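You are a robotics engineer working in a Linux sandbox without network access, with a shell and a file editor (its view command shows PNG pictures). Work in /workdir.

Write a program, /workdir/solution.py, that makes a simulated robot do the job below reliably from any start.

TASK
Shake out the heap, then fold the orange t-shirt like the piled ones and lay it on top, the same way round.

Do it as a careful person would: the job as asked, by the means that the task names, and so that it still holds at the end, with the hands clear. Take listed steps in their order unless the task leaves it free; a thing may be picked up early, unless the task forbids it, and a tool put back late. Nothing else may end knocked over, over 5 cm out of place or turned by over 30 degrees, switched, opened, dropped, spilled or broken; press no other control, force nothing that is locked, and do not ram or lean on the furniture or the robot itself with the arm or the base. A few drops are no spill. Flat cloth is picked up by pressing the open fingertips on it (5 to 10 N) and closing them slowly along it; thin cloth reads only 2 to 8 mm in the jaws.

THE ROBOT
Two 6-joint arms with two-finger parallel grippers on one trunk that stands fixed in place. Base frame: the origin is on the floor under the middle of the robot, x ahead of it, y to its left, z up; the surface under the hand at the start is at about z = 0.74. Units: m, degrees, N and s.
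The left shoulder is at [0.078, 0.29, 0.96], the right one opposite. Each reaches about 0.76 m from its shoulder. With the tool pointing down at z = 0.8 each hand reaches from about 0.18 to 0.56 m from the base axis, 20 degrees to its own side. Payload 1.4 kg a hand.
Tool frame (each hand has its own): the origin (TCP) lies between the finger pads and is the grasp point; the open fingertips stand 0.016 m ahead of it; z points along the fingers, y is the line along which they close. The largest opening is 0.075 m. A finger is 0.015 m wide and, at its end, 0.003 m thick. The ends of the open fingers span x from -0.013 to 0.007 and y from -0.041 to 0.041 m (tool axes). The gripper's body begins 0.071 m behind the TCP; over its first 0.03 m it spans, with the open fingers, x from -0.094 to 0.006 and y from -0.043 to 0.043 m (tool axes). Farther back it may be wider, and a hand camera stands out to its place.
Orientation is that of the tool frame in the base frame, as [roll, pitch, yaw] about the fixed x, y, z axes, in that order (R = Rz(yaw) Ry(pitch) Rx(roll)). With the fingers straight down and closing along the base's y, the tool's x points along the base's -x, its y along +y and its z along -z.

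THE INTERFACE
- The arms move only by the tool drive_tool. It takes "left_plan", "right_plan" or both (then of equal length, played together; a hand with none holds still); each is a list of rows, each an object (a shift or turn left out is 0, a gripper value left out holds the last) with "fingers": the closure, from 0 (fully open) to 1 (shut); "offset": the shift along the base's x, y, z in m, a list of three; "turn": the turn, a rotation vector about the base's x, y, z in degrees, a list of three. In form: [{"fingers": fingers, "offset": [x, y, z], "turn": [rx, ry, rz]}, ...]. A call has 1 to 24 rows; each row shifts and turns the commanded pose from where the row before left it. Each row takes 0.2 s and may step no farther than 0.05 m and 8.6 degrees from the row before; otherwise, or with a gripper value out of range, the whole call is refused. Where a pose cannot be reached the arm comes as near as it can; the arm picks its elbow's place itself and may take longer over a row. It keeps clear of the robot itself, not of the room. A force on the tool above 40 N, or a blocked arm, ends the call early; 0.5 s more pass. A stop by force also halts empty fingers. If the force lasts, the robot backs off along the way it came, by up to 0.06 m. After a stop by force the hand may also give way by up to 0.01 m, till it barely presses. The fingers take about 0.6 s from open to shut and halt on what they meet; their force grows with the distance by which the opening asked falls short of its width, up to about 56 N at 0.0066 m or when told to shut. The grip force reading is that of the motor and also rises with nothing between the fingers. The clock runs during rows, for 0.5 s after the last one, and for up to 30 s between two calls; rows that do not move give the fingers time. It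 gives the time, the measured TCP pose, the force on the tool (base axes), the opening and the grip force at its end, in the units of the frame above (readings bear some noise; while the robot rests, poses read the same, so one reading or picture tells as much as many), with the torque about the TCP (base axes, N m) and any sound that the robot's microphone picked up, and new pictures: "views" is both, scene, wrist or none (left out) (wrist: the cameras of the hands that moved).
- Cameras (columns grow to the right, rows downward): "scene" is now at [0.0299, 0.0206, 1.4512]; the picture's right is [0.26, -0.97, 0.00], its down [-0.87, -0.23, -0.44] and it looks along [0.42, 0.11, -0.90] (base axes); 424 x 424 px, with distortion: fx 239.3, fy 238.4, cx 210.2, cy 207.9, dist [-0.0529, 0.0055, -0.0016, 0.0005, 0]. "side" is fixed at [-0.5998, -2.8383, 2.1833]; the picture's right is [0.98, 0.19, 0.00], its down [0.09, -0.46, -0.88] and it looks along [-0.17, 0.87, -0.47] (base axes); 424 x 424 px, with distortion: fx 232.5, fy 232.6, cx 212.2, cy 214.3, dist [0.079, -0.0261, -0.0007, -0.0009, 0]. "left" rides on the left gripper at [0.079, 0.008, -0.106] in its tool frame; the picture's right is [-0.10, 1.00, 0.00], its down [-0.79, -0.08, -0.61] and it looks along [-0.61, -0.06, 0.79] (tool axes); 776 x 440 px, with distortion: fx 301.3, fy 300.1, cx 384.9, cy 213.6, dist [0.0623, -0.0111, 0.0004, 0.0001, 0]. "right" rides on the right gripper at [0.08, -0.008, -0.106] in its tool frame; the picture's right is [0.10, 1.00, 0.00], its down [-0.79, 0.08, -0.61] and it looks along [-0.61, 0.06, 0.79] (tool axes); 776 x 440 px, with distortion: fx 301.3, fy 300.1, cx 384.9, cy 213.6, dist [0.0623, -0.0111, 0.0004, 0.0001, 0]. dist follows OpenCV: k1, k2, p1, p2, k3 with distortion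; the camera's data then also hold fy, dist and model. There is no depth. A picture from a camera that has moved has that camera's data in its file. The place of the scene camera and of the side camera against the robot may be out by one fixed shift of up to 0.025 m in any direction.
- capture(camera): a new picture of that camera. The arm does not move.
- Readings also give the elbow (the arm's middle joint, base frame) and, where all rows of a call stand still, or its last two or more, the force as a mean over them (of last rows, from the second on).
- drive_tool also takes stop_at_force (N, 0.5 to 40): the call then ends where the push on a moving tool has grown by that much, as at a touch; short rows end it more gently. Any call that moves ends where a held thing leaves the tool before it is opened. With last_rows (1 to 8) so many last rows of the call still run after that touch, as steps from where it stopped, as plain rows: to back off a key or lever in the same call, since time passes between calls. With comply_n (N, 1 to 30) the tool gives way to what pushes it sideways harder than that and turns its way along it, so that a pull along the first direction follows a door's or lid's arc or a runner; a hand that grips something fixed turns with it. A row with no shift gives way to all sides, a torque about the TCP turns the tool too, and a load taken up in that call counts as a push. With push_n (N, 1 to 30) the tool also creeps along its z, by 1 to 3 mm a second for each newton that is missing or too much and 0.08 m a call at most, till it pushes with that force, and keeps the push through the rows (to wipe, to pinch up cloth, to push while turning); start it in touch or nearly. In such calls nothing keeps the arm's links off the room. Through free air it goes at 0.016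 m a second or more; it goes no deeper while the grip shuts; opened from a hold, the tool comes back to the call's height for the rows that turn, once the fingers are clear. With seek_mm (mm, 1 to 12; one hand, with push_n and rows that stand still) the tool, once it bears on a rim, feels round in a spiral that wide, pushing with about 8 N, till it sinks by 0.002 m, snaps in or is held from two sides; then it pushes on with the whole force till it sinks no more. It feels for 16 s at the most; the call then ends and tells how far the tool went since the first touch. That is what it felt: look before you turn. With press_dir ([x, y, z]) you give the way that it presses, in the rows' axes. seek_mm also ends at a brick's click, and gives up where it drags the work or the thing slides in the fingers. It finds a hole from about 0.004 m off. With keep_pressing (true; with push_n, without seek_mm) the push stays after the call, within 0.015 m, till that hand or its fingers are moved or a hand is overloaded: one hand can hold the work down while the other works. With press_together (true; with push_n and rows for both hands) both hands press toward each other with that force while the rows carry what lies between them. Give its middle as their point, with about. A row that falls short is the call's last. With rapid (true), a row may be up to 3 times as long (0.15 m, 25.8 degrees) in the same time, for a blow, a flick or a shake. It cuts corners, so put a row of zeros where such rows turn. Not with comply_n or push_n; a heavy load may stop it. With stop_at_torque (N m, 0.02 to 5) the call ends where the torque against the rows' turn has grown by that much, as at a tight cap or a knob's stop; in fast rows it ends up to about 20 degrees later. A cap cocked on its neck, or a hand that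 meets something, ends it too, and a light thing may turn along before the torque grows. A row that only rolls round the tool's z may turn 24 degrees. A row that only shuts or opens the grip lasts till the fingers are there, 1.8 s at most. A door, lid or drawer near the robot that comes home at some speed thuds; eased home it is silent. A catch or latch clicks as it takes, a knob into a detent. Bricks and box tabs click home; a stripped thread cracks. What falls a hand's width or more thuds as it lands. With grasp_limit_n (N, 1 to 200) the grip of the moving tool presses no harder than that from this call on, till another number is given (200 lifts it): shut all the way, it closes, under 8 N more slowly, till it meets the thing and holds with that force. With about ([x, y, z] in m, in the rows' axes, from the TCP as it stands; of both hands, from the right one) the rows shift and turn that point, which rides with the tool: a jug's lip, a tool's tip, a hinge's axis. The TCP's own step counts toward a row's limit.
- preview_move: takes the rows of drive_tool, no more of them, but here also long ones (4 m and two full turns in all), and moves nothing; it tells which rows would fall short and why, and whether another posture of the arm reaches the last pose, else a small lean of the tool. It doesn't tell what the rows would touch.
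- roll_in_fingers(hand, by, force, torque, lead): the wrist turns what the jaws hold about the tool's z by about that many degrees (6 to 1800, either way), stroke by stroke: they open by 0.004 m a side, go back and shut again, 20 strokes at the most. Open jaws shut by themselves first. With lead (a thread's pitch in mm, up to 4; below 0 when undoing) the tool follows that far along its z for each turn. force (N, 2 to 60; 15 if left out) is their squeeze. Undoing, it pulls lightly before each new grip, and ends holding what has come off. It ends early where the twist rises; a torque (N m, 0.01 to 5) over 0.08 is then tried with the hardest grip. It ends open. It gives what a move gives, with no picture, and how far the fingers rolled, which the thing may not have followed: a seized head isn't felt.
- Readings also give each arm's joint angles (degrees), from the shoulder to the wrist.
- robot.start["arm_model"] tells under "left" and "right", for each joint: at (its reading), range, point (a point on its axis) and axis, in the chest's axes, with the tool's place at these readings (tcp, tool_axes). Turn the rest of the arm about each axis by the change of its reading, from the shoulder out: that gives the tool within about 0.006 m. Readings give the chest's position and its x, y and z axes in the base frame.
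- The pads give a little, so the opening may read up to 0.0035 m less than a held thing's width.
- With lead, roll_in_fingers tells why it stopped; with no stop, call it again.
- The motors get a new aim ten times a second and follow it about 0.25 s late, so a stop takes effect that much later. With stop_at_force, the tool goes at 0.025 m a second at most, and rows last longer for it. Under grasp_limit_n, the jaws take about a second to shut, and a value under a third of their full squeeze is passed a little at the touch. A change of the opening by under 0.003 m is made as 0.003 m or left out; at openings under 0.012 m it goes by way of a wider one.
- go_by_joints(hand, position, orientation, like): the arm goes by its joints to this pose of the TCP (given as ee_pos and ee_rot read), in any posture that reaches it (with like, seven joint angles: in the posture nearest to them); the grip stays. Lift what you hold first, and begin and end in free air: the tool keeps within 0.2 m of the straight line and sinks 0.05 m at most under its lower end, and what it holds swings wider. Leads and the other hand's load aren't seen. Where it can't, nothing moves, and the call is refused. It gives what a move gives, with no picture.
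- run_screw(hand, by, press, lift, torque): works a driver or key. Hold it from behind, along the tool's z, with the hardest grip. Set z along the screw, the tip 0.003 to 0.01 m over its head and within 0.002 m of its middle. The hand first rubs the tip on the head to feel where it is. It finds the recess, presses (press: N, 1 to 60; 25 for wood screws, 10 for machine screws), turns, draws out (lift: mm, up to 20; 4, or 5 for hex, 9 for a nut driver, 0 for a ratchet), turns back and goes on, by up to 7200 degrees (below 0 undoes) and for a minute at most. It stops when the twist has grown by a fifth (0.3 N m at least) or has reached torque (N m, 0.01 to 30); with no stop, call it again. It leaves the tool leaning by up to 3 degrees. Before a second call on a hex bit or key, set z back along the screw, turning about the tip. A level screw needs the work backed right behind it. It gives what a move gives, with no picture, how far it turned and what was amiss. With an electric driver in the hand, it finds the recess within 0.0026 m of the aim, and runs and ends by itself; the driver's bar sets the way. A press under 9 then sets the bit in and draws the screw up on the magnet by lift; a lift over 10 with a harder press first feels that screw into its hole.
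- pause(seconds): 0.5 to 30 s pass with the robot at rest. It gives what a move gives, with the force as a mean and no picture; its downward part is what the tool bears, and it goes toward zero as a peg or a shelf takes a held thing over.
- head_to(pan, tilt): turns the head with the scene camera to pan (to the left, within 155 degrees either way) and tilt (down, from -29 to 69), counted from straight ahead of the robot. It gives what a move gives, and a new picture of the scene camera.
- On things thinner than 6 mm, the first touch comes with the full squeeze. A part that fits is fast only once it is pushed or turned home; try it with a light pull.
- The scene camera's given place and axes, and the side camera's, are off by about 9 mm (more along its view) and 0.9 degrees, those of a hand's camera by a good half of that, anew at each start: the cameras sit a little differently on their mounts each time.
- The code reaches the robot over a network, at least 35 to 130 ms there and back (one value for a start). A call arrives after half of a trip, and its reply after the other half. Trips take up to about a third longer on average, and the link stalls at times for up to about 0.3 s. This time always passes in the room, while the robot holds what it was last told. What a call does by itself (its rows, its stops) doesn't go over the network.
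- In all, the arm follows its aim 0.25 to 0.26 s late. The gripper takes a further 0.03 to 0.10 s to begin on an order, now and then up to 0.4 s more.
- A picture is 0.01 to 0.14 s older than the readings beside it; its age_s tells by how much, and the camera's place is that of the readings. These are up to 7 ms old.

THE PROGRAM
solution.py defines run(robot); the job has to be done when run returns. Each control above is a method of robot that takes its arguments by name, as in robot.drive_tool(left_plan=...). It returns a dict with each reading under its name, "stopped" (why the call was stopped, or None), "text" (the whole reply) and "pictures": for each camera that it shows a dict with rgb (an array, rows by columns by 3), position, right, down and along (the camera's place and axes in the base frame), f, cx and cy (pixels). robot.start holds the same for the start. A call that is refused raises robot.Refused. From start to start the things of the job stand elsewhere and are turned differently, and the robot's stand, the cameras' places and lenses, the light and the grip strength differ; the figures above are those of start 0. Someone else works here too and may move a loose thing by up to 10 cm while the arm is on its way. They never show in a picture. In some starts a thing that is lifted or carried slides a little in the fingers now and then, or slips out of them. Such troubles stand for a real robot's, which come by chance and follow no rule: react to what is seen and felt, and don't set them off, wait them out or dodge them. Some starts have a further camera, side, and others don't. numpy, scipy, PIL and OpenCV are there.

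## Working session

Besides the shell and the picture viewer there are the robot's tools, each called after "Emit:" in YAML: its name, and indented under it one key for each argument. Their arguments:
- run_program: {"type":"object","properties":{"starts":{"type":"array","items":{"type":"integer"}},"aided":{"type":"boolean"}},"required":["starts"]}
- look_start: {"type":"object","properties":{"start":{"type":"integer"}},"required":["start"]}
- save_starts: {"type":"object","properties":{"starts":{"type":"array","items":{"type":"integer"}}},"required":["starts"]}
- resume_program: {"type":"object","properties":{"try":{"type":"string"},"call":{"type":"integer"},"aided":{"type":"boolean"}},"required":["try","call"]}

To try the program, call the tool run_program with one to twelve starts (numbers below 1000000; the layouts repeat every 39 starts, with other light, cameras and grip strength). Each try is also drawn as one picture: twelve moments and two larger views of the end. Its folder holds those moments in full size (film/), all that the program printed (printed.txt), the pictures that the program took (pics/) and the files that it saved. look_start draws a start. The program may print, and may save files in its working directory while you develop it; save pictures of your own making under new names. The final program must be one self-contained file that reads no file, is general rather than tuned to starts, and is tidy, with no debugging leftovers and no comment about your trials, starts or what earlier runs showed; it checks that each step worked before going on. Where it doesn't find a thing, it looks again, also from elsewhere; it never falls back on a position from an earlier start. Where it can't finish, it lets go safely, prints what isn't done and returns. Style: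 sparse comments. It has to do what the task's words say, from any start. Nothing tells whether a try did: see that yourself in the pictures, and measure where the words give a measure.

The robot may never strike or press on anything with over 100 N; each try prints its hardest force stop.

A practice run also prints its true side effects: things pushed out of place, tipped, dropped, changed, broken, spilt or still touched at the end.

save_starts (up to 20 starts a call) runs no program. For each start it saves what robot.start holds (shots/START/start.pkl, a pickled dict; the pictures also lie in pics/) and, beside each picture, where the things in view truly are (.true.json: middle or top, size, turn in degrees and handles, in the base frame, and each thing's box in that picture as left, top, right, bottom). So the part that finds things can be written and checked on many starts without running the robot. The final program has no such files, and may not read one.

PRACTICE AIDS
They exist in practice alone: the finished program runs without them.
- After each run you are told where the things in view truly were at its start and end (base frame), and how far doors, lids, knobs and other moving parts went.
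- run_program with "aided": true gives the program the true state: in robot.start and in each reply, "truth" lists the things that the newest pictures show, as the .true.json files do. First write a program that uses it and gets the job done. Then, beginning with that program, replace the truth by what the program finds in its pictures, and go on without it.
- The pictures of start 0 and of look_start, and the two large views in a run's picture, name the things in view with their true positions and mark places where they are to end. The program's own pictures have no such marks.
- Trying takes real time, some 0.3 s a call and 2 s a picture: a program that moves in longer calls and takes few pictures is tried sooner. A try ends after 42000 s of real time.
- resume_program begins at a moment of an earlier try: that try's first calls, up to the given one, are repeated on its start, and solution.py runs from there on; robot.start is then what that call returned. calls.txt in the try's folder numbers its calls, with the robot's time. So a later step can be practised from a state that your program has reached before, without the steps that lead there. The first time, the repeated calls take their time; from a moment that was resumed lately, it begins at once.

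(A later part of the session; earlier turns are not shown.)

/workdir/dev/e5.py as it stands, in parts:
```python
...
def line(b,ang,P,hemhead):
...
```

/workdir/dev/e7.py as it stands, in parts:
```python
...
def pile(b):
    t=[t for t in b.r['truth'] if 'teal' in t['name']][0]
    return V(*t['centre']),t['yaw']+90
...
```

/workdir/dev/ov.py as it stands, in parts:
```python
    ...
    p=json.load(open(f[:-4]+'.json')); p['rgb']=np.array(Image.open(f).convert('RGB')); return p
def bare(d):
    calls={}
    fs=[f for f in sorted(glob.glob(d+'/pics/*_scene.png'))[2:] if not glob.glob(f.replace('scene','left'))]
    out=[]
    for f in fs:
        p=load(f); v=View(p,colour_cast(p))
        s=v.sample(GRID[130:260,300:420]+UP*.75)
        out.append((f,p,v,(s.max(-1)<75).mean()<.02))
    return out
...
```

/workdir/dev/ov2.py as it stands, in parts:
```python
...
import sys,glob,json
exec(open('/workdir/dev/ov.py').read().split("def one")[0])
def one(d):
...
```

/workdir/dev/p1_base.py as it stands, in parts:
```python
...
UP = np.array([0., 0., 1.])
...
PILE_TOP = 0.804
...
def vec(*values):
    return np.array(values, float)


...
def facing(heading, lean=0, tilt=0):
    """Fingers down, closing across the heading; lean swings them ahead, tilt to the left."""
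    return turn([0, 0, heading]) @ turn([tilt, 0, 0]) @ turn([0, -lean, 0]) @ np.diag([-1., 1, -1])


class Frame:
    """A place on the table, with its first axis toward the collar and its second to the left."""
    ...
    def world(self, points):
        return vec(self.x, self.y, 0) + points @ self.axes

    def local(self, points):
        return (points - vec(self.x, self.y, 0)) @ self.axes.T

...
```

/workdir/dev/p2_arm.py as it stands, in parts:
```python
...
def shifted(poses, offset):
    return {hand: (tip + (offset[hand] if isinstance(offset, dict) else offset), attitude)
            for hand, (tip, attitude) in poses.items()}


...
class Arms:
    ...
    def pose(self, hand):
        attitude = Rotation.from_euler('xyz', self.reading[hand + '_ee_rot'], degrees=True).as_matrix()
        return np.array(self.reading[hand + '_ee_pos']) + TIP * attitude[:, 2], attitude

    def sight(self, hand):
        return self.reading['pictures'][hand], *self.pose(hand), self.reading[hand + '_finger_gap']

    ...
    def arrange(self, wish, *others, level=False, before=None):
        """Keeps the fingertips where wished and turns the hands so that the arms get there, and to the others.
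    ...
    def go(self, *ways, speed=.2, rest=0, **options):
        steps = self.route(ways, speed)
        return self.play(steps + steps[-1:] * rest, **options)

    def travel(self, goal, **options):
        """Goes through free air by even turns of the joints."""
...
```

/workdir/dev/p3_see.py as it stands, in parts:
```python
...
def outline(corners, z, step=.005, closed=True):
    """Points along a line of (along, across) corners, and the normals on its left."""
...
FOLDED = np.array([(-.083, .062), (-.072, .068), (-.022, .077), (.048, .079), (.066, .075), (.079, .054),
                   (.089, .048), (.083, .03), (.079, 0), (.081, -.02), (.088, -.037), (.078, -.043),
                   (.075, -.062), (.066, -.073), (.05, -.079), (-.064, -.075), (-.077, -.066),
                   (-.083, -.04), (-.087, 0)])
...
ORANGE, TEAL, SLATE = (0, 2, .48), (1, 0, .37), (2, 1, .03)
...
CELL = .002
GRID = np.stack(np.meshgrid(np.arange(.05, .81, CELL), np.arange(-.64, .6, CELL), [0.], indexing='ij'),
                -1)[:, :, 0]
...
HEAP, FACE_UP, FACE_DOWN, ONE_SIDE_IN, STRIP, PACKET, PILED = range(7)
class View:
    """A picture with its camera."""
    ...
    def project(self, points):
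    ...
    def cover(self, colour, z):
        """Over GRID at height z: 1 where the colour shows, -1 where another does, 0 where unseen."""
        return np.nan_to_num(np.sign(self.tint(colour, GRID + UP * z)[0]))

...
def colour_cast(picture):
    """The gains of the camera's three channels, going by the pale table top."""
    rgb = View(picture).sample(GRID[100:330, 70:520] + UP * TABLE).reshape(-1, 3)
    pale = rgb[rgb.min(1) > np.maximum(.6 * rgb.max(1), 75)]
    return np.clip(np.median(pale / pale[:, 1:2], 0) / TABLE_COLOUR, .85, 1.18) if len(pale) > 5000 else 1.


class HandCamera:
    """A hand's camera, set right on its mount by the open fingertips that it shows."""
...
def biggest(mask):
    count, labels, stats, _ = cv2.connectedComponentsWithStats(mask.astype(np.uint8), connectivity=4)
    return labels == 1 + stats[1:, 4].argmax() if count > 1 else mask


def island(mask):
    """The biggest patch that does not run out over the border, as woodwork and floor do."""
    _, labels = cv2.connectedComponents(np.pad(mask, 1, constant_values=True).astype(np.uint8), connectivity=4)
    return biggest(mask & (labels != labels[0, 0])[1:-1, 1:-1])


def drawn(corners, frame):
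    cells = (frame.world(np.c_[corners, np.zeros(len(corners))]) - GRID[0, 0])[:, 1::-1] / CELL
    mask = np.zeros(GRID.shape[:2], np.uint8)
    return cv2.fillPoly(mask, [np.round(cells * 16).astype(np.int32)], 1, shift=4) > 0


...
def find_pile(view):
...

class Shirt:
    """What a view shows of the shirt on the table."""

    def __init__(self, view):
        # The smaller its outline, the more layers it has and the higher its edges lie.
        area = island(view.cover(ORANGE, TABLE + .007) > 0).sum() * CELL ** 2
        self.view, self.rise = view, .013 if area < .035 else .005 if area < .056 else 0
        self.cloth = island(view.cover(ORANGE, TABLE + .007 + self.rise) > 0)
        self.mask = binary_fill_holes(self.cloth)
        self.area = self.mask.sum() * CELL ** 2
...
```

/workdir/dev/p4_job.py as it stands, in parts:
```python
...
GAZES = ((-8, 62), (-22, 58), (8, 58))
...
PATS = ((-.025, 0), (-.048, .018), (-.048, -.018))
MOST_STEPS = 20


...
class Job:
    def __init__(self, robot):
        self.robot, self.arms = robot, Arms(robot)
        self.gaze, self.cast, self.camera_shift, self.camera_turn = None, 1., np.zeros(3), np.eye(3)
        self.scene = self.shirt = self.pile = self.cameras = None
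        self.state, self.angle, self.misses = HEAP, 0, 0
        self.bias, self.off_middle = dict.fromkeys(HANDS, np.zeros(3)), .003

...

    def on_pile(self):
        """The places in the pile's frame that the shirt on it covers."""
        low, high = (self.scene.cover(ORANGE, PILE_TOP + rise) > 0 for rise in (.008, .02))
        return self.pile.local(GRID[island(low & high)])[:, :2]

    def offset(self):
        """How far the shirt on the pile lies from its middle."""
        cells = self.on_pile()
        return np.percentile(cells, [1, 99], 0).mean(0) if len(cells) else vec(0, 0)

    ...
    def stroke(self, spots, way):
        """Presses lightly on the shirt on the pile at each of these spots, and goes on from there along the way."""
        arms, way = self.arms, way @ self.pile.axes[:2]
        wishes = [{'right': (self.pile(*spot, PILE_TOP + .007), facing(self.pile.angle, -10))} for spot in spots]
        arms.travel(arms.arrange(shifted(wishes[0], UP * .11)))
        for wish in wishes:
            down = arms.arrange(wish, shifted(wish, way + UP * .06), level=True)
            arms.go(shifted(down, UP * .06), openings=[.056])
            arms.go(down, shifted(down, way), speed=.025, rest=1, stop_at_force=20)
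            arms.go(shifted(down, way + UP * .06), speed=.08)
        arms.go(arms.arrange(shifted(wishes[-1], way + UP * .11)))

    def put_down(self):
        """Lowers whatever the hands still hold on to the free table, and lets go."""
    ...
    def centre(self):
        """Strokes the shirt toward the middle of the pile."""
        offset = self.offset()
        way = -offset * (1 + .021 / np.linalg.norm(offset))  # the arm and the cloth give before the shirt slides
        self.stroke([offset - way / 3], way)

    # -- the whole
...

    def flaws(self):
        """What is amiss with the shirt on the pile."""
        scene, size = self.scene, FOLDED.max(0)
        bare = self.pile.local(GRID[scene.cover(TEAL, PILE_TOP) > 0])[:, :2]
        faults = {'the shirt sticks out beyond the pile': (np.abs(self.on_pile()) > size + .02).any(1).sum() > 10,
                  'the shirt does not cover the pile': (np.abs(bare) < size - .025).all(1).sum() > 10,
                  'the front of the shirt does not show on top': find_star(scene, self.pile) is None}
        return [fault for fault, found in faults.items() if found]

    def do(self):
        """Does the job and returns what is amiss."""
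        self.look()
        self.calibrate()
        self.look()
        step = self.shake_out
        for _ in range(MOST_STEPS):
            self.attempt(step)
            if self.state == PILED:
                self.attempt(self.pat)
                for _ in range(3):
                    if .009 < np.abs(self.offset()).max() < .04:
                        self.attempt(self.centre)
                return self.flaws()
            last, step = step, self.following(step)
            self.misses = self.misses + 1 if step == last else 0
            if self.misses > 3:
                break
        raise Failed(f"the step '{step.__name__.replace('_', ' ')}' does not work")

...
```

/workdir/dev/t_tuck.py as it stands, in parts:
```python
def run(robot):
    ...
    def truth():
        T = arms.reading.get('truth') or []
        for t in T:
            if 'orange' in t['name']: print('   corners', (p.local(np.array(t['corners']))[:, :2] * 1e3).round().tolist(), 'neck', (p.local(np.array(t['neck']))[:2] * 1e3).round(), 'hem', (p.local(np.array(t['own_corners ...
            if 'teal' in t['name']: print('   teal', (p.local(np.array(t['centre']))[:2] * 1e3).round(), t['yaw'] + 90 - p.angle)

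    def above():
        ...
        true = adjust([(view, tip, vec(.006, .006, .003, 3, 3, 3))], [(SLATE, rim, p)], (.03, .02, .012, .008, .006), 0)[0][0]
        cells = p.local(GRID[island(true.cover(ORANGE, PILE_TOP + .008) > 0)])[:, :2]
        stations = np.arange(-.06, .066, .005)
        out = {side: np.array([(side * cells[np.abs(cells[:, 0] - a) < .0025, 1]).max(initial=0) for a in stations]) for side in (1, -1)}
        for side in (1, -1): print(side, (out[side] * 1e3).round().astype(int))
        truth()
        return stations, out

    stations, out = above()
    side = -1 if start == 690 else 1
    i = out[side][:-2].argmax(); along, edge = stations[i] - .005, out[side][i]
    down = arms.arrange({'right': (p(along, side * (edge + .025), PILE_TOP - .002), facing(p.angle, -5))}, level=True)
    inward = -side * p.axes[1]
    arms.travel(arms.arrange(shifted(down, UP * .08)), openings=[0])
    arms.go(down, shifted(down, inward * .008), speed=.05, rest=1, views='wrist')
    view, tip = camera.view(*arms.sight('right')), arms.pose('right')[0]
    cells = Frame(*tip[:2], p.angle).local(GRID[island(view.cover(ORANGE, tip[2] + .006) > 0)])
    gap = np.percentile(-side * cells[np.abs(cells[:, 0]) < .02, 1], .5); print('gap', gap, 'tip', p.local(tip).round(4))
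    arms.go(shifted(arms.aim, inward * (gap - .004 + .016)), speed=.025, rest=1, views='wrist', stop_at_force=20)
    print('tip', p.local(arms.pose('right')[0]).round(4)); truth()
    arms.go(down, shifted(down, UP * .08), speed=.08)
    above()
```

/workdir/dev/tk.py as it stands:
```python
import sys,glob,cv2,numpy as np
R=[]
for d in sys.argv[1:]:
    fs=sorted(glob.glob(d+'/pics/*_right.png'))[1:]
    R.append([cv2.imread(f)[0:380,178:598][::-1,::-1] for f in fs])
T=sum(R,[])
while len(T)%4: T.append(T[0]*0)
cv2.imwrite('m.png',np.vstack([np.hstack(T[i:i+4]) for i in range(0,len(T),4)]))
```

View /workdir/m.png

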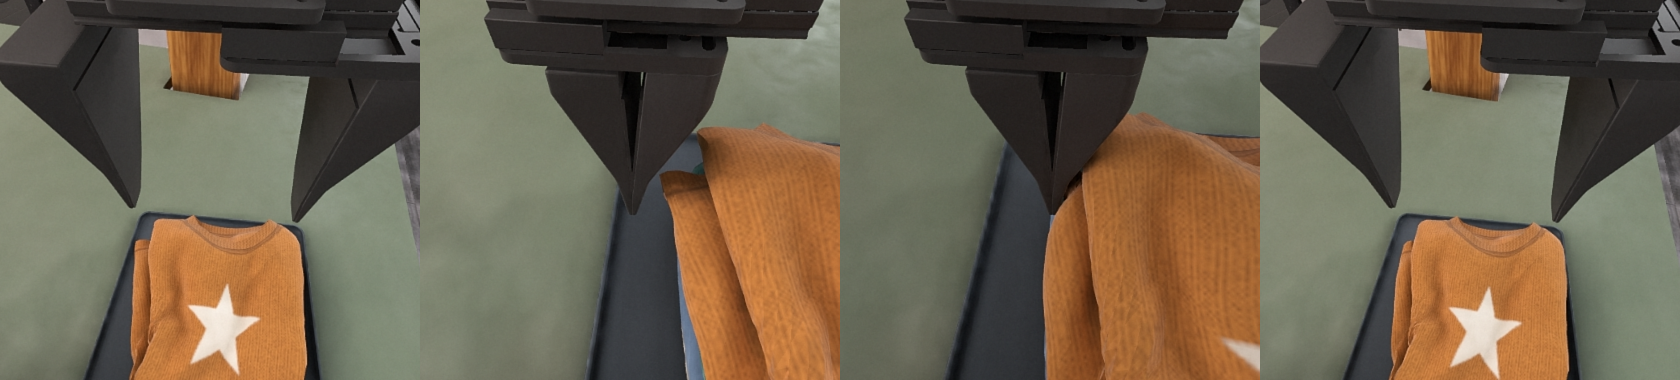

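```bash
cd /workdir; python3 - <<'E'
s=open('dev/t_tuck.py').read()
head=s[:s.index("    stations, out = above()")]
open('dev/t_tuck0.py','w').write(head)
open('dev/t_tuckB.py','w').write('''    stations, out = above()
    side = -1 if start == 690 else 1
    job.stroke([vec(.052, -side * .012)], vec(0, side * .033))
    above()
''')
open('dev/t_tuckC.py','w').write('''    stations, out = above()
    side = -1 if start == 690 else 1
    i = out[side][:-2].argmax(); along, edge = stations[i] - .01, out[side][i]
    down = arms.arrange({'right': (p(along, side * (edge + .025), PILE_TOP + .003), facing(p.angle, -5, -side * 30))}, level=True)
    inward = -side * p.axes[1]
    arms.travel(arms.arrange(shifted(down, UP * .08)), openings=[0])
    arms.go(down, shifted(down, inward * .008), speed=.05, rest=1, views='wrist')
    view, tip = camera.view(*arms.sight('right')), arms.pose('right')[0]
    cells = Frame(*tip[:2], p.angle).local(GRID[island(view.cover(ORANGE, tip[2] + .003) > 0)])
    gap = np.percentile(-side * cells[np.abs(cells[:, 0]) < .02, 1], .5); print('gap', gap, 'tip', p.local(tip).round(4))
    arms.go(shifted(arms.aim, inward * (gap + .018)), speed=.025, rest=1, views='wrist', stop_at_force=20)
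    print('tip', p.local(arms.pose('right')[0]).round(4)); truth()
    arms.go(down, shifted(down, UP * .08), speed=.08)
    above()
''')
E
cat dev/p1_base.py dev/p2_arm.py dev/p3_see.py dev/p4_job.py dev/t_tuck0.py dev/t_tuckB.py > solution.py
```

```text
(no output)
```

Emit:
resume_program:
  try: "094_start686"
  call: 125
  aided: true

```text
start 686: the program ran to its end; ended at 324 s after 9 calls; force stops 0; side effects: none; picture: runs/101_start686/film.png
truly, at the start (base frame, m): orange baby t-shirt middle [0.384, 0.219, 0.742], its own corners (two of the hem, then the upper outer ends) [[0.174, 0.303, 0.742], [0.243, 0.043, 0.744], [0.522, 0.039, 0.743], [0.416, 0.443, 0.743]], the middle of its top edge [0.54, 0.26, 0.742], 100% lying open; folded teal t-shirt middle [0.296, -0.242, 0.794], turned -81.0 degrees; folded blue t-shirt middle [0.3, -0.235, 0.774], turned -80.0 degrees; folded cream t-shirt middle [0.298, -0.239, 0.754], turned -81.0 degrees; clothes tray middle [0.297, -0.241, 0.746], turned -81.0 degrees
truly, at the end (base frame, m): orange baby t-shirt middle [0.292, -0.247, 0.818], its own corners (two of the hem, then the upper outer ends) [[0.343, -0.199, 0.806], [0.384, -0.287, 0.809], [0.299, -0.221, 0.829], [0.331, -0.256, 0.812]], the middle of its top edge [0.378, -0.231, 0.806], 28% lying open; folded teal t-shirt middle [0.3, -0.25, 0.794], turned -80.0 degrees; folded blue t-shirt middle [0.304, -0.243, 0.774], turned -79.0 degrees; folded cream t-shirt middle [0.302, -0.246, 0.754], turned -81.0 degrees; clothes tray middle [0.297, -0.241, 0.746], turned -81.0 degrees
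shift [-0.00607102  0.00195316 -0.00818464]
1 [61 64 66 67 68 69 70 71 73 74 75 76 77 79 79 81 82 85 86 87 87 80 71 72
 72 72]
-1 [81 82 83 86 84 86 86 85 86 87 86 87 87 89 89 90 91 90 90 89 89 87 88 87
 86 84]
   corners [[-82.0, 59.0], [-77.0, -69.0], [75.0, -74.0], [70.0, 78.0]] neck [77. -6.] hem [[54.0, 36.0], [72.0, -53.0]] top 0.842
   teal [0. 0.] 0.0
1 [65 67 68 69 70 71 72 74 75 77 77 78 81 82 82 84 86 87 86 87 87 84 84 82
 79 70]
-1 [77 78 81 81 81 82 82 83 81 81 82 81 83 82 83 84 85 85 85 85 85 83 84 83
 81 79]
   corners [[-86.0, 60.0], [-74.0, -67.0], [74.0, -73.0], [64.0, 91.0]] neck [80.  5.] hem [[51.0, 43.0], [76.0, -51.0]] top 0.84
   teal [0. 0.] 0.0
```

```bash
cd /workdir; cat dev/p1_base.py dev/p2_arm.py dev/p3_see.py dev/p4_job.py dev/t_tuck0.py dev/t_tuckC.py > solution.py
```

```text
(no output)
```

Emit:
resume_program:
  try: "094_start686"
  call: 125
  aided: true

```text
start 686: the program ran to its end; ended at 324 s after 8 calls; force stops 0; side effects: none; picture: runs/102_start686/film.png
truly, at the start (base frame, m): orange baby t-shirt middle [0.384, 0.219, 0.742], its own corners (two of the hem, then the upper outer ends) [[0.174, 0.303, 0.742], [0.243, 0.043, 0.744], [0.522, 0.039, 0.743], [0.416, 0.443, 0.743]], the middle of its top edge [0.54, 0.26, 0.742], 100% lying open; folded teal t-shirt middle [0.296, -0.242, 0.794], turned -81.0 degrees; folded blue t-shirt middle [0.3, -0.235, 0.774], turned -80.0 degrees; folded cream t-shirt middle [0.298, -0.239, 0.754], turned -81.0 degrees; clothes tray middle [0.297, -0.241, 0.746], turned -81.0 degrees
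truly, at the end (base frame, m): orange baby t-shirt middle [0.293, -0.257, 0.818], its own corners (two of the hem, then the upper outer ends) [[0.349, -0.213, 0.809], [0.378, -0.3, 0.818], [0.301, -0.235, 0.829], [0.331, -0.266, 0.813]], the middle of its top edge [0.377, -0.253, 0.806], 28% lying open; folded teal t-shirt middle [0.299, -0.257, 0.794], turned -83.0 degrees; folded blue t-shirt middle [0.304, -0.249, 0.774], turned -81.0 degrees; folded cream t-shirt middle [0.302, -0.252, 0.754], turned -82.0 degrees; clothes tray middle [0.297, -0.241, 0.746], turned -81.0 degrees
shift [-0.00607102  0.00195316 -0.00818464]
1 [61 64 66 67 68 69 70 71 73 74 75 76 77 79 79 81 82 85 86 87 87 80 71 72
 72 72]
-1 [81 82 83 86 84 86 86 85 86 87 86 87 87 89 89 90 91 90 90 89 89 87 88 87
 86 84]
   corners [[-82.0, 59.0], [-77.0, -69.0], [75.0, -74.0], [70.0, 78.0]] neck [77. -6.] hem [[54.0, 36.0], [72.0, -53.0]] top 0.842
   teal [0. 0.] 0.0
gap 0.02184029186457199 tip [0.0271 0.1052 0.8095]
tip [0.0259 0.0675 0.8047]
   corners [[-81.0, 56.0], [-82.0, -72.0], [71.0, -85.0], [70.0, 69.0]] neck [ 75. -16.] hem [[55.0, 27.0], [68.0, -63.0]] top 0.842
   teal [-2. -7.] -3.0
1 [55 58 60 61 62 63 62 65 66 67 68 70 71 70 71 71 71 72 72 73 74 74 73 63
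 63 63]
-1 [87 90 91 92 91 91 92 93 92 93 93 93 93 92 95 94 95 96 97 96 97 97 97 97
 96 92]
   corners [[-82.0, 56.0], [-82.0, -72.0], [71.0, -85.0], [71.0, 69.0]] neck [ 75. -16.] hem [[55.0, 28.0], [68.0, -63.0]] top 0.842
   teal [-2. -7.] -3.0
```

```bash
cd /workdir; python3 dev/tk.py runs/10[12]_start686
```

```text
(no output)
```

View /workdir/m.png

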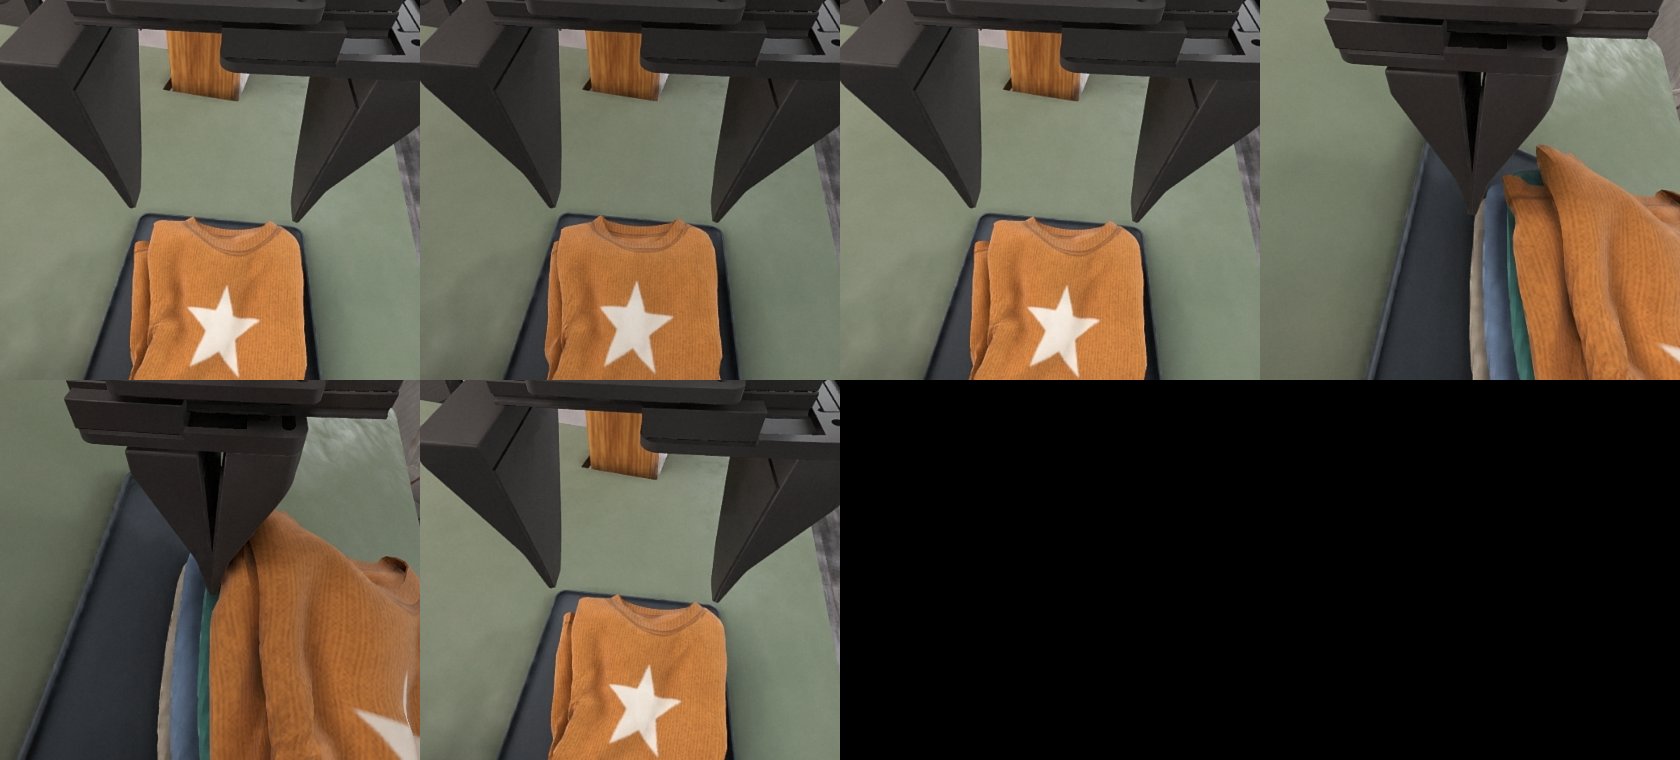

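```bash
cd /workdir; cp dev/p3_see.py dev/p3_094.py; cp dev/p4_job.py dev/p4_094.py; python3 - <<'E'
def sub(f,a,b):
    s=open(f).read(); assert s.count(a)==1,(a,s.count(a)); open(f,'w').write(s.replace(a,b))
sub('dev/p3_see.py','''class Shirt:
''','''def ledge(view, pile, side):
    """How far the lower layer of the shirt on the pile sticks out at that side, by the step in its outline."""
    cloth = biggest((view.cover(ORANGE, PILE_TOP + .008) > 0) & drawn(1.7 * FOLDED, pile))
    along, across, _ = (pile.local(GRID[cloth]) * (1, side, 0)).T
    edge = np.array([across[np.abs(along - station) < .0025].max(initial=0)
                     for station in along[across > 0].max(initial=0) - np.linspace(.115, .015, 21)])
    return (edge[:-6] - edge[4:-2] - 2 * np.maximum(edge[4:-2] - edge[6:], 0)).max(initial=0)


class Shirt:
''')
sub('dev/p4_job.py','''        self.state, self.angle, self.misses = HEAP, 0, 0
''','''        self.state, self.angle, self.misses, self.ledge = HEAP, 0, 0, 0
''')
sub('dev/p4_job.py','''    def on_pile(self):
''','''    def inspect(self):
        """Looks from above how much farther the lower layer sticks out at the left than at the right."""
        arms = self.arms
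        arms.travel(arms.arrange({'right': (self.pile(-.015, 0, .99), facing(self.pile.angle))}),
                    openings=[.075], rest=1, views='wrist')
        view = self.cameras['right'].view(*arms.sight('right'))
        self.ledge = ledge(view, self.pile, 1) - ledge(view, self.pile, -1)

    def on_pile(self):
''')
sub('dev/p4_job.py','''        arms.go(arms.arrange(shifted(wishes[-1], way + UP * .11)))
''','''        arms.go(arms.arrange(shifted(wishes[-1], way + UP * .11)))
        self.inspect()
''')
sub('dev/p4_job.py','''        way = -offset * (1 + .021 / np.linalg.norm(offset))  # the arm and the cloth give before the shirt slides
        self.stroke([offset - way / 3], way)
''','''        way = -offset * (1 + GIVE / np.linalg.norm(offset))
        self.stroke([offset - way / 3], way)

    def square(self):
        """Strokes the collar's end of the upper layer over the lower one."""
        way = vec(0, np.sign(self.ledge) * (GIVE + min(abs(self.ledge), .015)))
        self.stroke([self.offset() + (.054, 0) - way / 3], way)
''')
sub('dev/p4_job.py','''MOST_STEPS = 20
''','''GIVE = .021  # of the arm and the cloth, before a stroked shirt slides
MOST_STEPS = 20
''')
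sub('dev/p4_job.py','''                self.attempt(self.pat)
                for _ in range(3):
                    if .009 < np.abs(self.offset()).max() < .04:
                        self.attempt(self.centre)
                return self.flaws()
''','''                self.tidy()
                return self.flaws()
''')
sub('dev/p4_job.py','''    def flaws(self):
''','''    def tidy(self):
        self.attempt(self.pat)
        for tries in range(4):
            if abs(self.ledge) > .008 and tries < 2:
                self.attempt(self.square)
            elif .009 < np.abs(self.offset()).max() < .04:
                self.attempt(self.centre)

    def flaws(self):
''')
sub('dev/p4_job.py','''                  'the front of the shirt does not''','''                  'the lower layer of the shirt sticks out': abs(self.ledge) > .015,
                  'the front of the shirt does not''')
E
cat > dev/t_sq.py <<'E'


def run(robot):
    import os
    job = Job(robot); arms = job.arms
    P = {686: (.300, -.250, 10), 690: (.390, -.317, 1), 693: (.285, -.333, 3), 695: (.355, -.397, 9), 698: (.398, -.169, 6)}
    start = int(os.getcwd().split('start')[-1].split('_')[0])
    p = job.pile = arms.pile = Frame(*P[start]); job.state = PILED; job.gaze = GAZES[0]
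    job.camera_shift = vec(*SHIFTS[start], 0)
    arms.travel(arms.arrange({'right': (vec(.38, -.2, 1), facing(0))}), openings=[.075])
    arms.travel(arms.arrange({'right': (vec(.4, .03, .9), facing(0, -10))}), views='wrist', rest=2)
    job.cameras = {'right': HandCamera(*arms.sight('right'))}
    inspect0 = job.inspect
    def inspect():
        inspect0(); view = job.cameras['right'].view(*arms.sight('right'))
        print('ledge', [round(ledge(view, p, s) * 1e3) for s in (1, -1)])
        for t in arms.reading.get('truth') or []:
            if 'orange' in t['name']: print('   corners', (p.local(np.array(t['corners']))[:, :2] * 1e3).round().tolist(), 'neck', (p.local(np.array(t['neck']))[:2] * 1e3).round(), 'hem', (p.local(np.array(t['own_corners'][:2]))[:, :2] * 1e3).round().tolist(), 'top', t['top_z'])
            if 'teal' in t['name']: print('   teal', (p.local(np.array(t['centre']))[:2] * 1e3).round(), t['yaw'] + 90 - p.angle)
    job.inspect = inspect
    attempt0 = job.attempt
    def attempt(step):
        print(step.__name__); attempt0(inspect if step == job.pat else step); print('   offset', (job.offset() * 1e3).round())
    job.attempt = attempt
    job.tidy(); print(job.flaws())
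E
cat > dev/mksq.py <<'E'
import sys,glob,json
S=''.join(open('/workdir/dev/'+f).read() for f in ('p1_base.py','p2_arm.py','p3_see.py','p4_job.py')); exec(S)
from PIL import Image
def load(f):
    p=json.load(open(f[:-4]+'.json')); p['rgb']=np.array(Image.open(f).convert('RGB')); return p
SH={}
for d in glob.glob('/workdir/runs/09[5-9]_start*'):
    s=int(d[-3:]); t=[t for t in json.load(open(d+'/truth.json')) if 'tray' in t['name']][0]['centre']
    p=load(f'/workdir/runs/094_start{s}/pics/007_scene.png'); q=find_pile(View(p,colour_cast(p))); SH[s]=(round(float(t[0]-q.x),4),round(float(t[1]-q.y),4))
open('/workdir/solution.py','w').write(S+f'\nSHIFTS={SH}\n'+open('/workdir/dev/t_sq.py').read()); print(SH)
E
python3 dev/mksq.py
```

```text
{695: (-0.0043, 0.0013), 693: (-0.0177, 0.0166), 698: (-0.0133, 0.0179), 690: (-0.0188, -0.013), 686: (-0.0087, 0.0264)}
```

Emit:
resume_program:
  try: "094_start698"
  call: 121
  aided: true

```text
start 698: the program ran to its end; ended at 325 s after 13 calls; force stops 0; side effects: none; picture: runs/103_start698/film.png
truly, at the start (base frame, m): orange baby t-shirt middle [0.383, 0.26, 0.742], its own corners (two of the hem, then the upper outer ends) [[0.196, 0.389, 0.742], [0.205, 0.12, 0.744], [0.477, 0.054, 0.743], [0.463, 0.472, 0.743]], the middle of its top edge [0.543, 0.265, 0.742], 100% lying open; folded teal t-shirt middle [0.398, -0.169, 0.794], turned -84.0 degrees; folded blue t-shirt middle [0.403, -0.163, 0.774], turned -83.0 degrees; folded cream t-shirt middle [0.401, -0.168, 0.754], turned -85.0 degrees; clothes tray middle [0.399, -0.168, 0.746], turned -84.0 degrees
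truly, at the end (base frame, m): orange baby t-shirt middle [0.397, -0.18, 0.818], its own corners (two of the hem, then the upper outer ends) [[0.453, -0.096, 0.806], [0.462, -0.197, 0.808], [0.388, -0.209, 0.813], [0.412, -0.179, 0.809]], the middle of its top edge [0.494, -0.162, 0.803], 28% lying open
pat
ledge [10, 2]
   corners [[-79.0, 43.0], [-71.0, -85.0], [98.0, -75.0], [71.0, 70.0]] neck [ 91. -14.] hem [[62.0, 66.0], [61.0, -33.0]] top 0.838
   teal [ 3. -9.] 1.0
   offset [ 2. -3.]
square
ledge [10, 2]
   corners [[-81.0, 45.0], [-68.0, -84.0], [101.0, -62.0], [76.0, 69.0]] neck [96. -3.] hem [[62.0, 67.0], [61.0, -35.0]] top 0.839
   teal [ 3. -9.] 1.0
   offset [ 3. -1.]
[]
```

Emit:
resume_program:
  try: "094_start693"
  call: 110
  aided: true

```text
start 693: the program ran to its end; ended at 305 s after 21 calls; force stops 0; side effects: none; picture: runs/104_start693/film.png
truly, at the start (base frame, m): orange baby t-shirt middle [0.396, 0.023, 0.742], its own corners (two of the hem, then the upper outer ends) [[0.25, 0.196, 0.742], [0.188, -0.066, 0.744], [0.434, -0.2, 0.743], [0.53, 0.206, 0.743]], the middle of its top edge [0.553, -0.014, 0.742], 100% lying open; folded teal t-shirt middle [0.285, -0.333, 0.794], turned -87.0 degrees; folded blue t-shirt middle [0.29, -0.33, 0.774], turned -86.0 degrees; folded cream t-shirt middle [0.287, -0.334, 0.754], turned -88.0 degrees; clothes tray middle [0.286, -0.333, 0.746], turned -87.0 degrees
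truly, at the end (base frame, m): orange baby t-shirt middle [0.276, -0.332, 0.818], its own corners (two of the hem, then the upper outer ends) [[0.329, -0.285, 0.807], [0.346, -0.375, 0.806], [0.298, -0.332, 0.831], [0.289, -0.301, 0.821]], the middle of its top edge [0.37, -0.335, 0.806], 30% lying open; folded teal t-shirt middle [0.285, -0.333, 0.794], turned -87.0 degrees; folded blue t-shirt middle [0.29, -0.33, 0.774], turned -86.0 degrees; folded cream t-shirt middle [0.287, -0.334, 0.754], turned -88.0 degrees; clothes tray middle [0.286, -0.333, 0.746], turned -87.0 degrees
pat
ledge [18, 1]
   corners [[-88.0, 57.0], [-82.0, -68.0], [67.0, -90.0], [76.0, 71.0]] neck [ 83. -14.] hem [[48.0, 42.0], [60.0, -45.0]] top 0.842
   teal [0. 0.] 0.0
   offset [-3.  4.]
square
ledge [14, 0]
   corners [[-89.0, 57.0], [-81.0, -68.0], [66.0, -89.0], [78.0, 72.0]] neck [85. -6.] hem [[46.0, 46.0], [59.0, -42.0]] top 0.842
   teal [0. 0.] 0.0
   offset [-2.  6.]
square
ledge [15, 1]
   corners [[-89.0, 57.0], [-81.0, -68.0], [66.0, -90.0], [78.0, 72.0]] neck [85. -6.] hem [[46.0, 46.0], [59.0, -45.0]] top 0.842
   teal [0. 0.] 0.0
   offset [-1.  6.]
[]
```

Emit:
resume_program:
  try: "094_start690"
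  call: 130
  aided: true

```text
start 690: the program ran to its end; ended at 328 s after 5 calls; force stops 0; side effects: none; picture: runs/105_start690/film.png
truly, at the start (base frame, m): orange baby t-shirt middle [0.425, 0.107, 0.742], its own corners (two of the hem, then the upper outer ends) [[0.207, 0.167, 0.742], [0.305, -0.084, 0.744], [0.583, -0.055, 0.743], [0.431, 0.334, 0.743]], the middle of its top edge [0.575, 0.166, 0.742], 100% lying open; folded teal t-shirt middle [0.39, -0.317, 0.794], turned -89.0 degrees; folded blue t-shirt middle [0.395, -0.315, 0.774], turned -88.0 degrees; folded cream t-shirt middle [0.391, -0.319, 0.754], turned -90.0 degrees; clothes tray middle [0.391, -0.316, 0.746], turned -89.0 degrees
truly, at the end (base frame, m): orange baby t-shirt middle [0.38, -0.322, 0.818], its own corners (two of the hem, then the upper outer ends) [[0.464, -0.285, 0.811], [0.429, -0.401, 0.806], [0.426, -0.318, 0.818], [0.388, -0.336, 0.815]], the middle of its top edge [0.468, -0.309, 0.809], 28% lying open; folded teal t-shirt middle [0.39, -0.317, 0.794], turned -89.0 degrees; folded blue t-shirt middle [0.395, -0.315, 0.774], turned -88.0 degrees; folded cream t-shirt middle [0.391, -0.319, 0.754], turned -90.0 degrees; clothes tray middle [0.391, -0.316, 0.746], turned -89.0 degrees
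pat
ledge [0, 0]
   corners [[-80.0, 59.0], [-92.0, -65.0], [59.0, -98.0], [70.0, 76.0]] neck [78.  7.] hem [[75.0, 31.0], [38.0, -85.0]] top 0.837
   teal [0. 0.] 0.0
   offset [-6. -5.]
[]
```

Emit:
resume_program:
  try: "094_start695"
  call: 124
  aided: true

```text
start 695: the program ran to its end; ended at 329 s after 5 calls; force stops 0; side effects: none; picture: runs/106_start695/film.png
truly, at the start (base frame, m): orange baby t-shirt middle [0.428, 0.046, 0.742], its own corners (two of the hem, then the upper outer ends) [[0.211, 0.111, 0.742], [0.303, -0.142, 0.744], [0.582, -0.12, 0.743], [0.439, 0.273, 0.743]], the middle of its top edge [0.58, 0.101, 0.742], 100% lying open; folded teal t-shirt middle [0.352, -0.393, 0.794], turned -81.0 degrees; folded blue t-shirt middle [0.356, -0.386, 0.774], turned -80.0 degrees; folded cream t-shirt middle [0.354, -0.39, 0.754], turned -81.0 degrees; clothes tray middle [0.353, -0.392, 0.746], turned -81.0 degrees
truly, at the end (base frame, m): orange baby t-shirt middle [0.354, -0.394, 0.817], its own corners (two of the hem, then the upper outer ends) [[0.406, -0.369, 0.814], [0.412, -0.428, 0.813], [0.398, -0.375, 0.825], [0.361, -0.399, 0.809]], the middle of its top edge [0.448, -0.387, 0.797], 30% lying open; folded teal t-shirt middle [0.355, -0.397, 0.794], turned -81.0 degrees; folded blue t-shirt middle [0.359, -0.39, 0.774], turned -80.0 degrees; folded cream t-shirt middle [0.357, -0.393, 0.754], turned -81.0 degrees; clothes tray middle [0.353, -0.392, 0.746], turned -81.0 degrees
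pat
ledge [2, 10]
   corners [[-78.0, 69.0], [-89.0, -53.0], [75.0, -91.0], [100.0, 63.0]] neck [93. -5.] hem [[55.0, 20.0], [51.0, -40.0]] top 0.84
   teal [0. 0.] 0.0
   offset [-5.  8.]
[]
```

```bash
cd /workdir; cat > dev/tk2.py <<'E'
# tk2.py files : rectified views from above, with the ledges
import sys,glob,json
exec(open('/workdir/dev/ov.py').read().split("def bare")[0])
P = {686: (.300, -.250, 10), 690: (.390, -.317, 1), 693: (.285, -.333, 3), 695: (.355, -.397, 9), 698: (.402, -.178, 7)}
T=[]
for d in sys.argv[1:]:
  for f in sorted(glob.glob(d+'/pics/*_right.png'))[1:]:
    p=Frame(*P[int(d[-3:])]); q=load(f); v=View(q,colour_cast(q)); n=390; r=.13
    if v.position[2]<1.05: continue
    a,b=np.meshgrid(np.linspace(r,-r,n),np.linspace(r,-r,n),indexing='ij')
    im=cv2.remap(q['rgb'],v.project(p.world(np.dstack([a,b,0*a+.812]))).astype(np.float32),None,cv2.INTER_CUBIC)
    cv2.putText(im,d[-12:]+' %s'%[round(ledge(v,p,s)*1e3) for s in (1,-1)],(4,20),0,.6,(255,255,0),2); cv2.line(im,(10,380),(10+int(.015/.26*n),380),(255,255,0),3); T.append(im)
while len(T)%4: T.append(T[0]*0)
Image.fromarray(np.vstack([np.hstack(T[i:i+4]) for i in range(0,len(T),4)])).save('/workdir/m.png')
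E
python3 dev/tk2.py runs/101_* runs/10[3-6]_*
```

```text
(no output)
```

View /workdir/m.png

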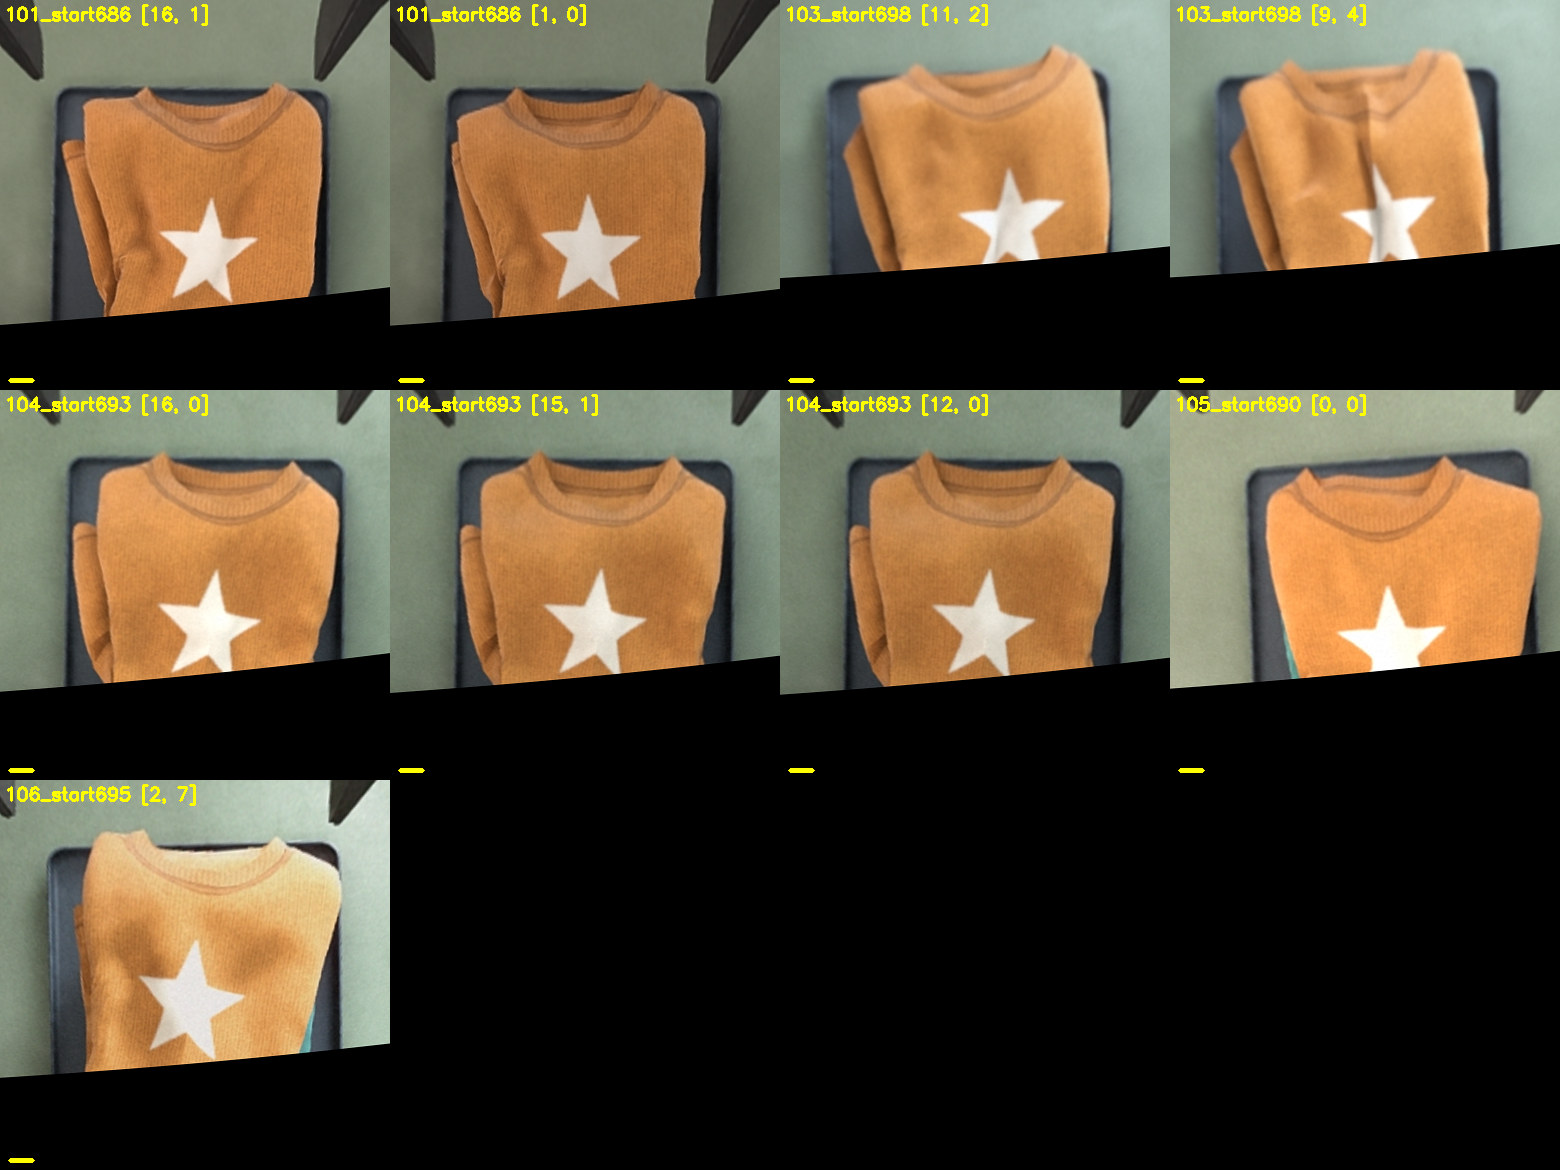

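```bash
cd /workdir; python3 - <<'E'
import glob,json
exec(open('/workdir/dev/ov.py').read().split("def bare")[0])
p=Frame(.355,-.397,9); q=load(sorted(glob.glob('runs/106_start695/pics/*_right.png'))[-1]); v=View(q,colour_cast(q)); print(colour_cast(q))
T=[]
for c in (ORANGE,(0,2,.38),(0,2,.3)):
    m=v.cover(c,.812); i=((p(0,0)-GRID[0,0])[:2]/CELL).astype(int)
    T.append(cv2.resize(((m[i[0]-70:i[0]+70,i[1]-70:i[1]+70][::-1,::-1]+1)*127).astype(np.uint8),None,fx=3,fy=3,interpolation=0))
cv2.imwrite('m.png',np.hstack(T))
E
```

```text
[1.02623218 1.         0.94256583]
```

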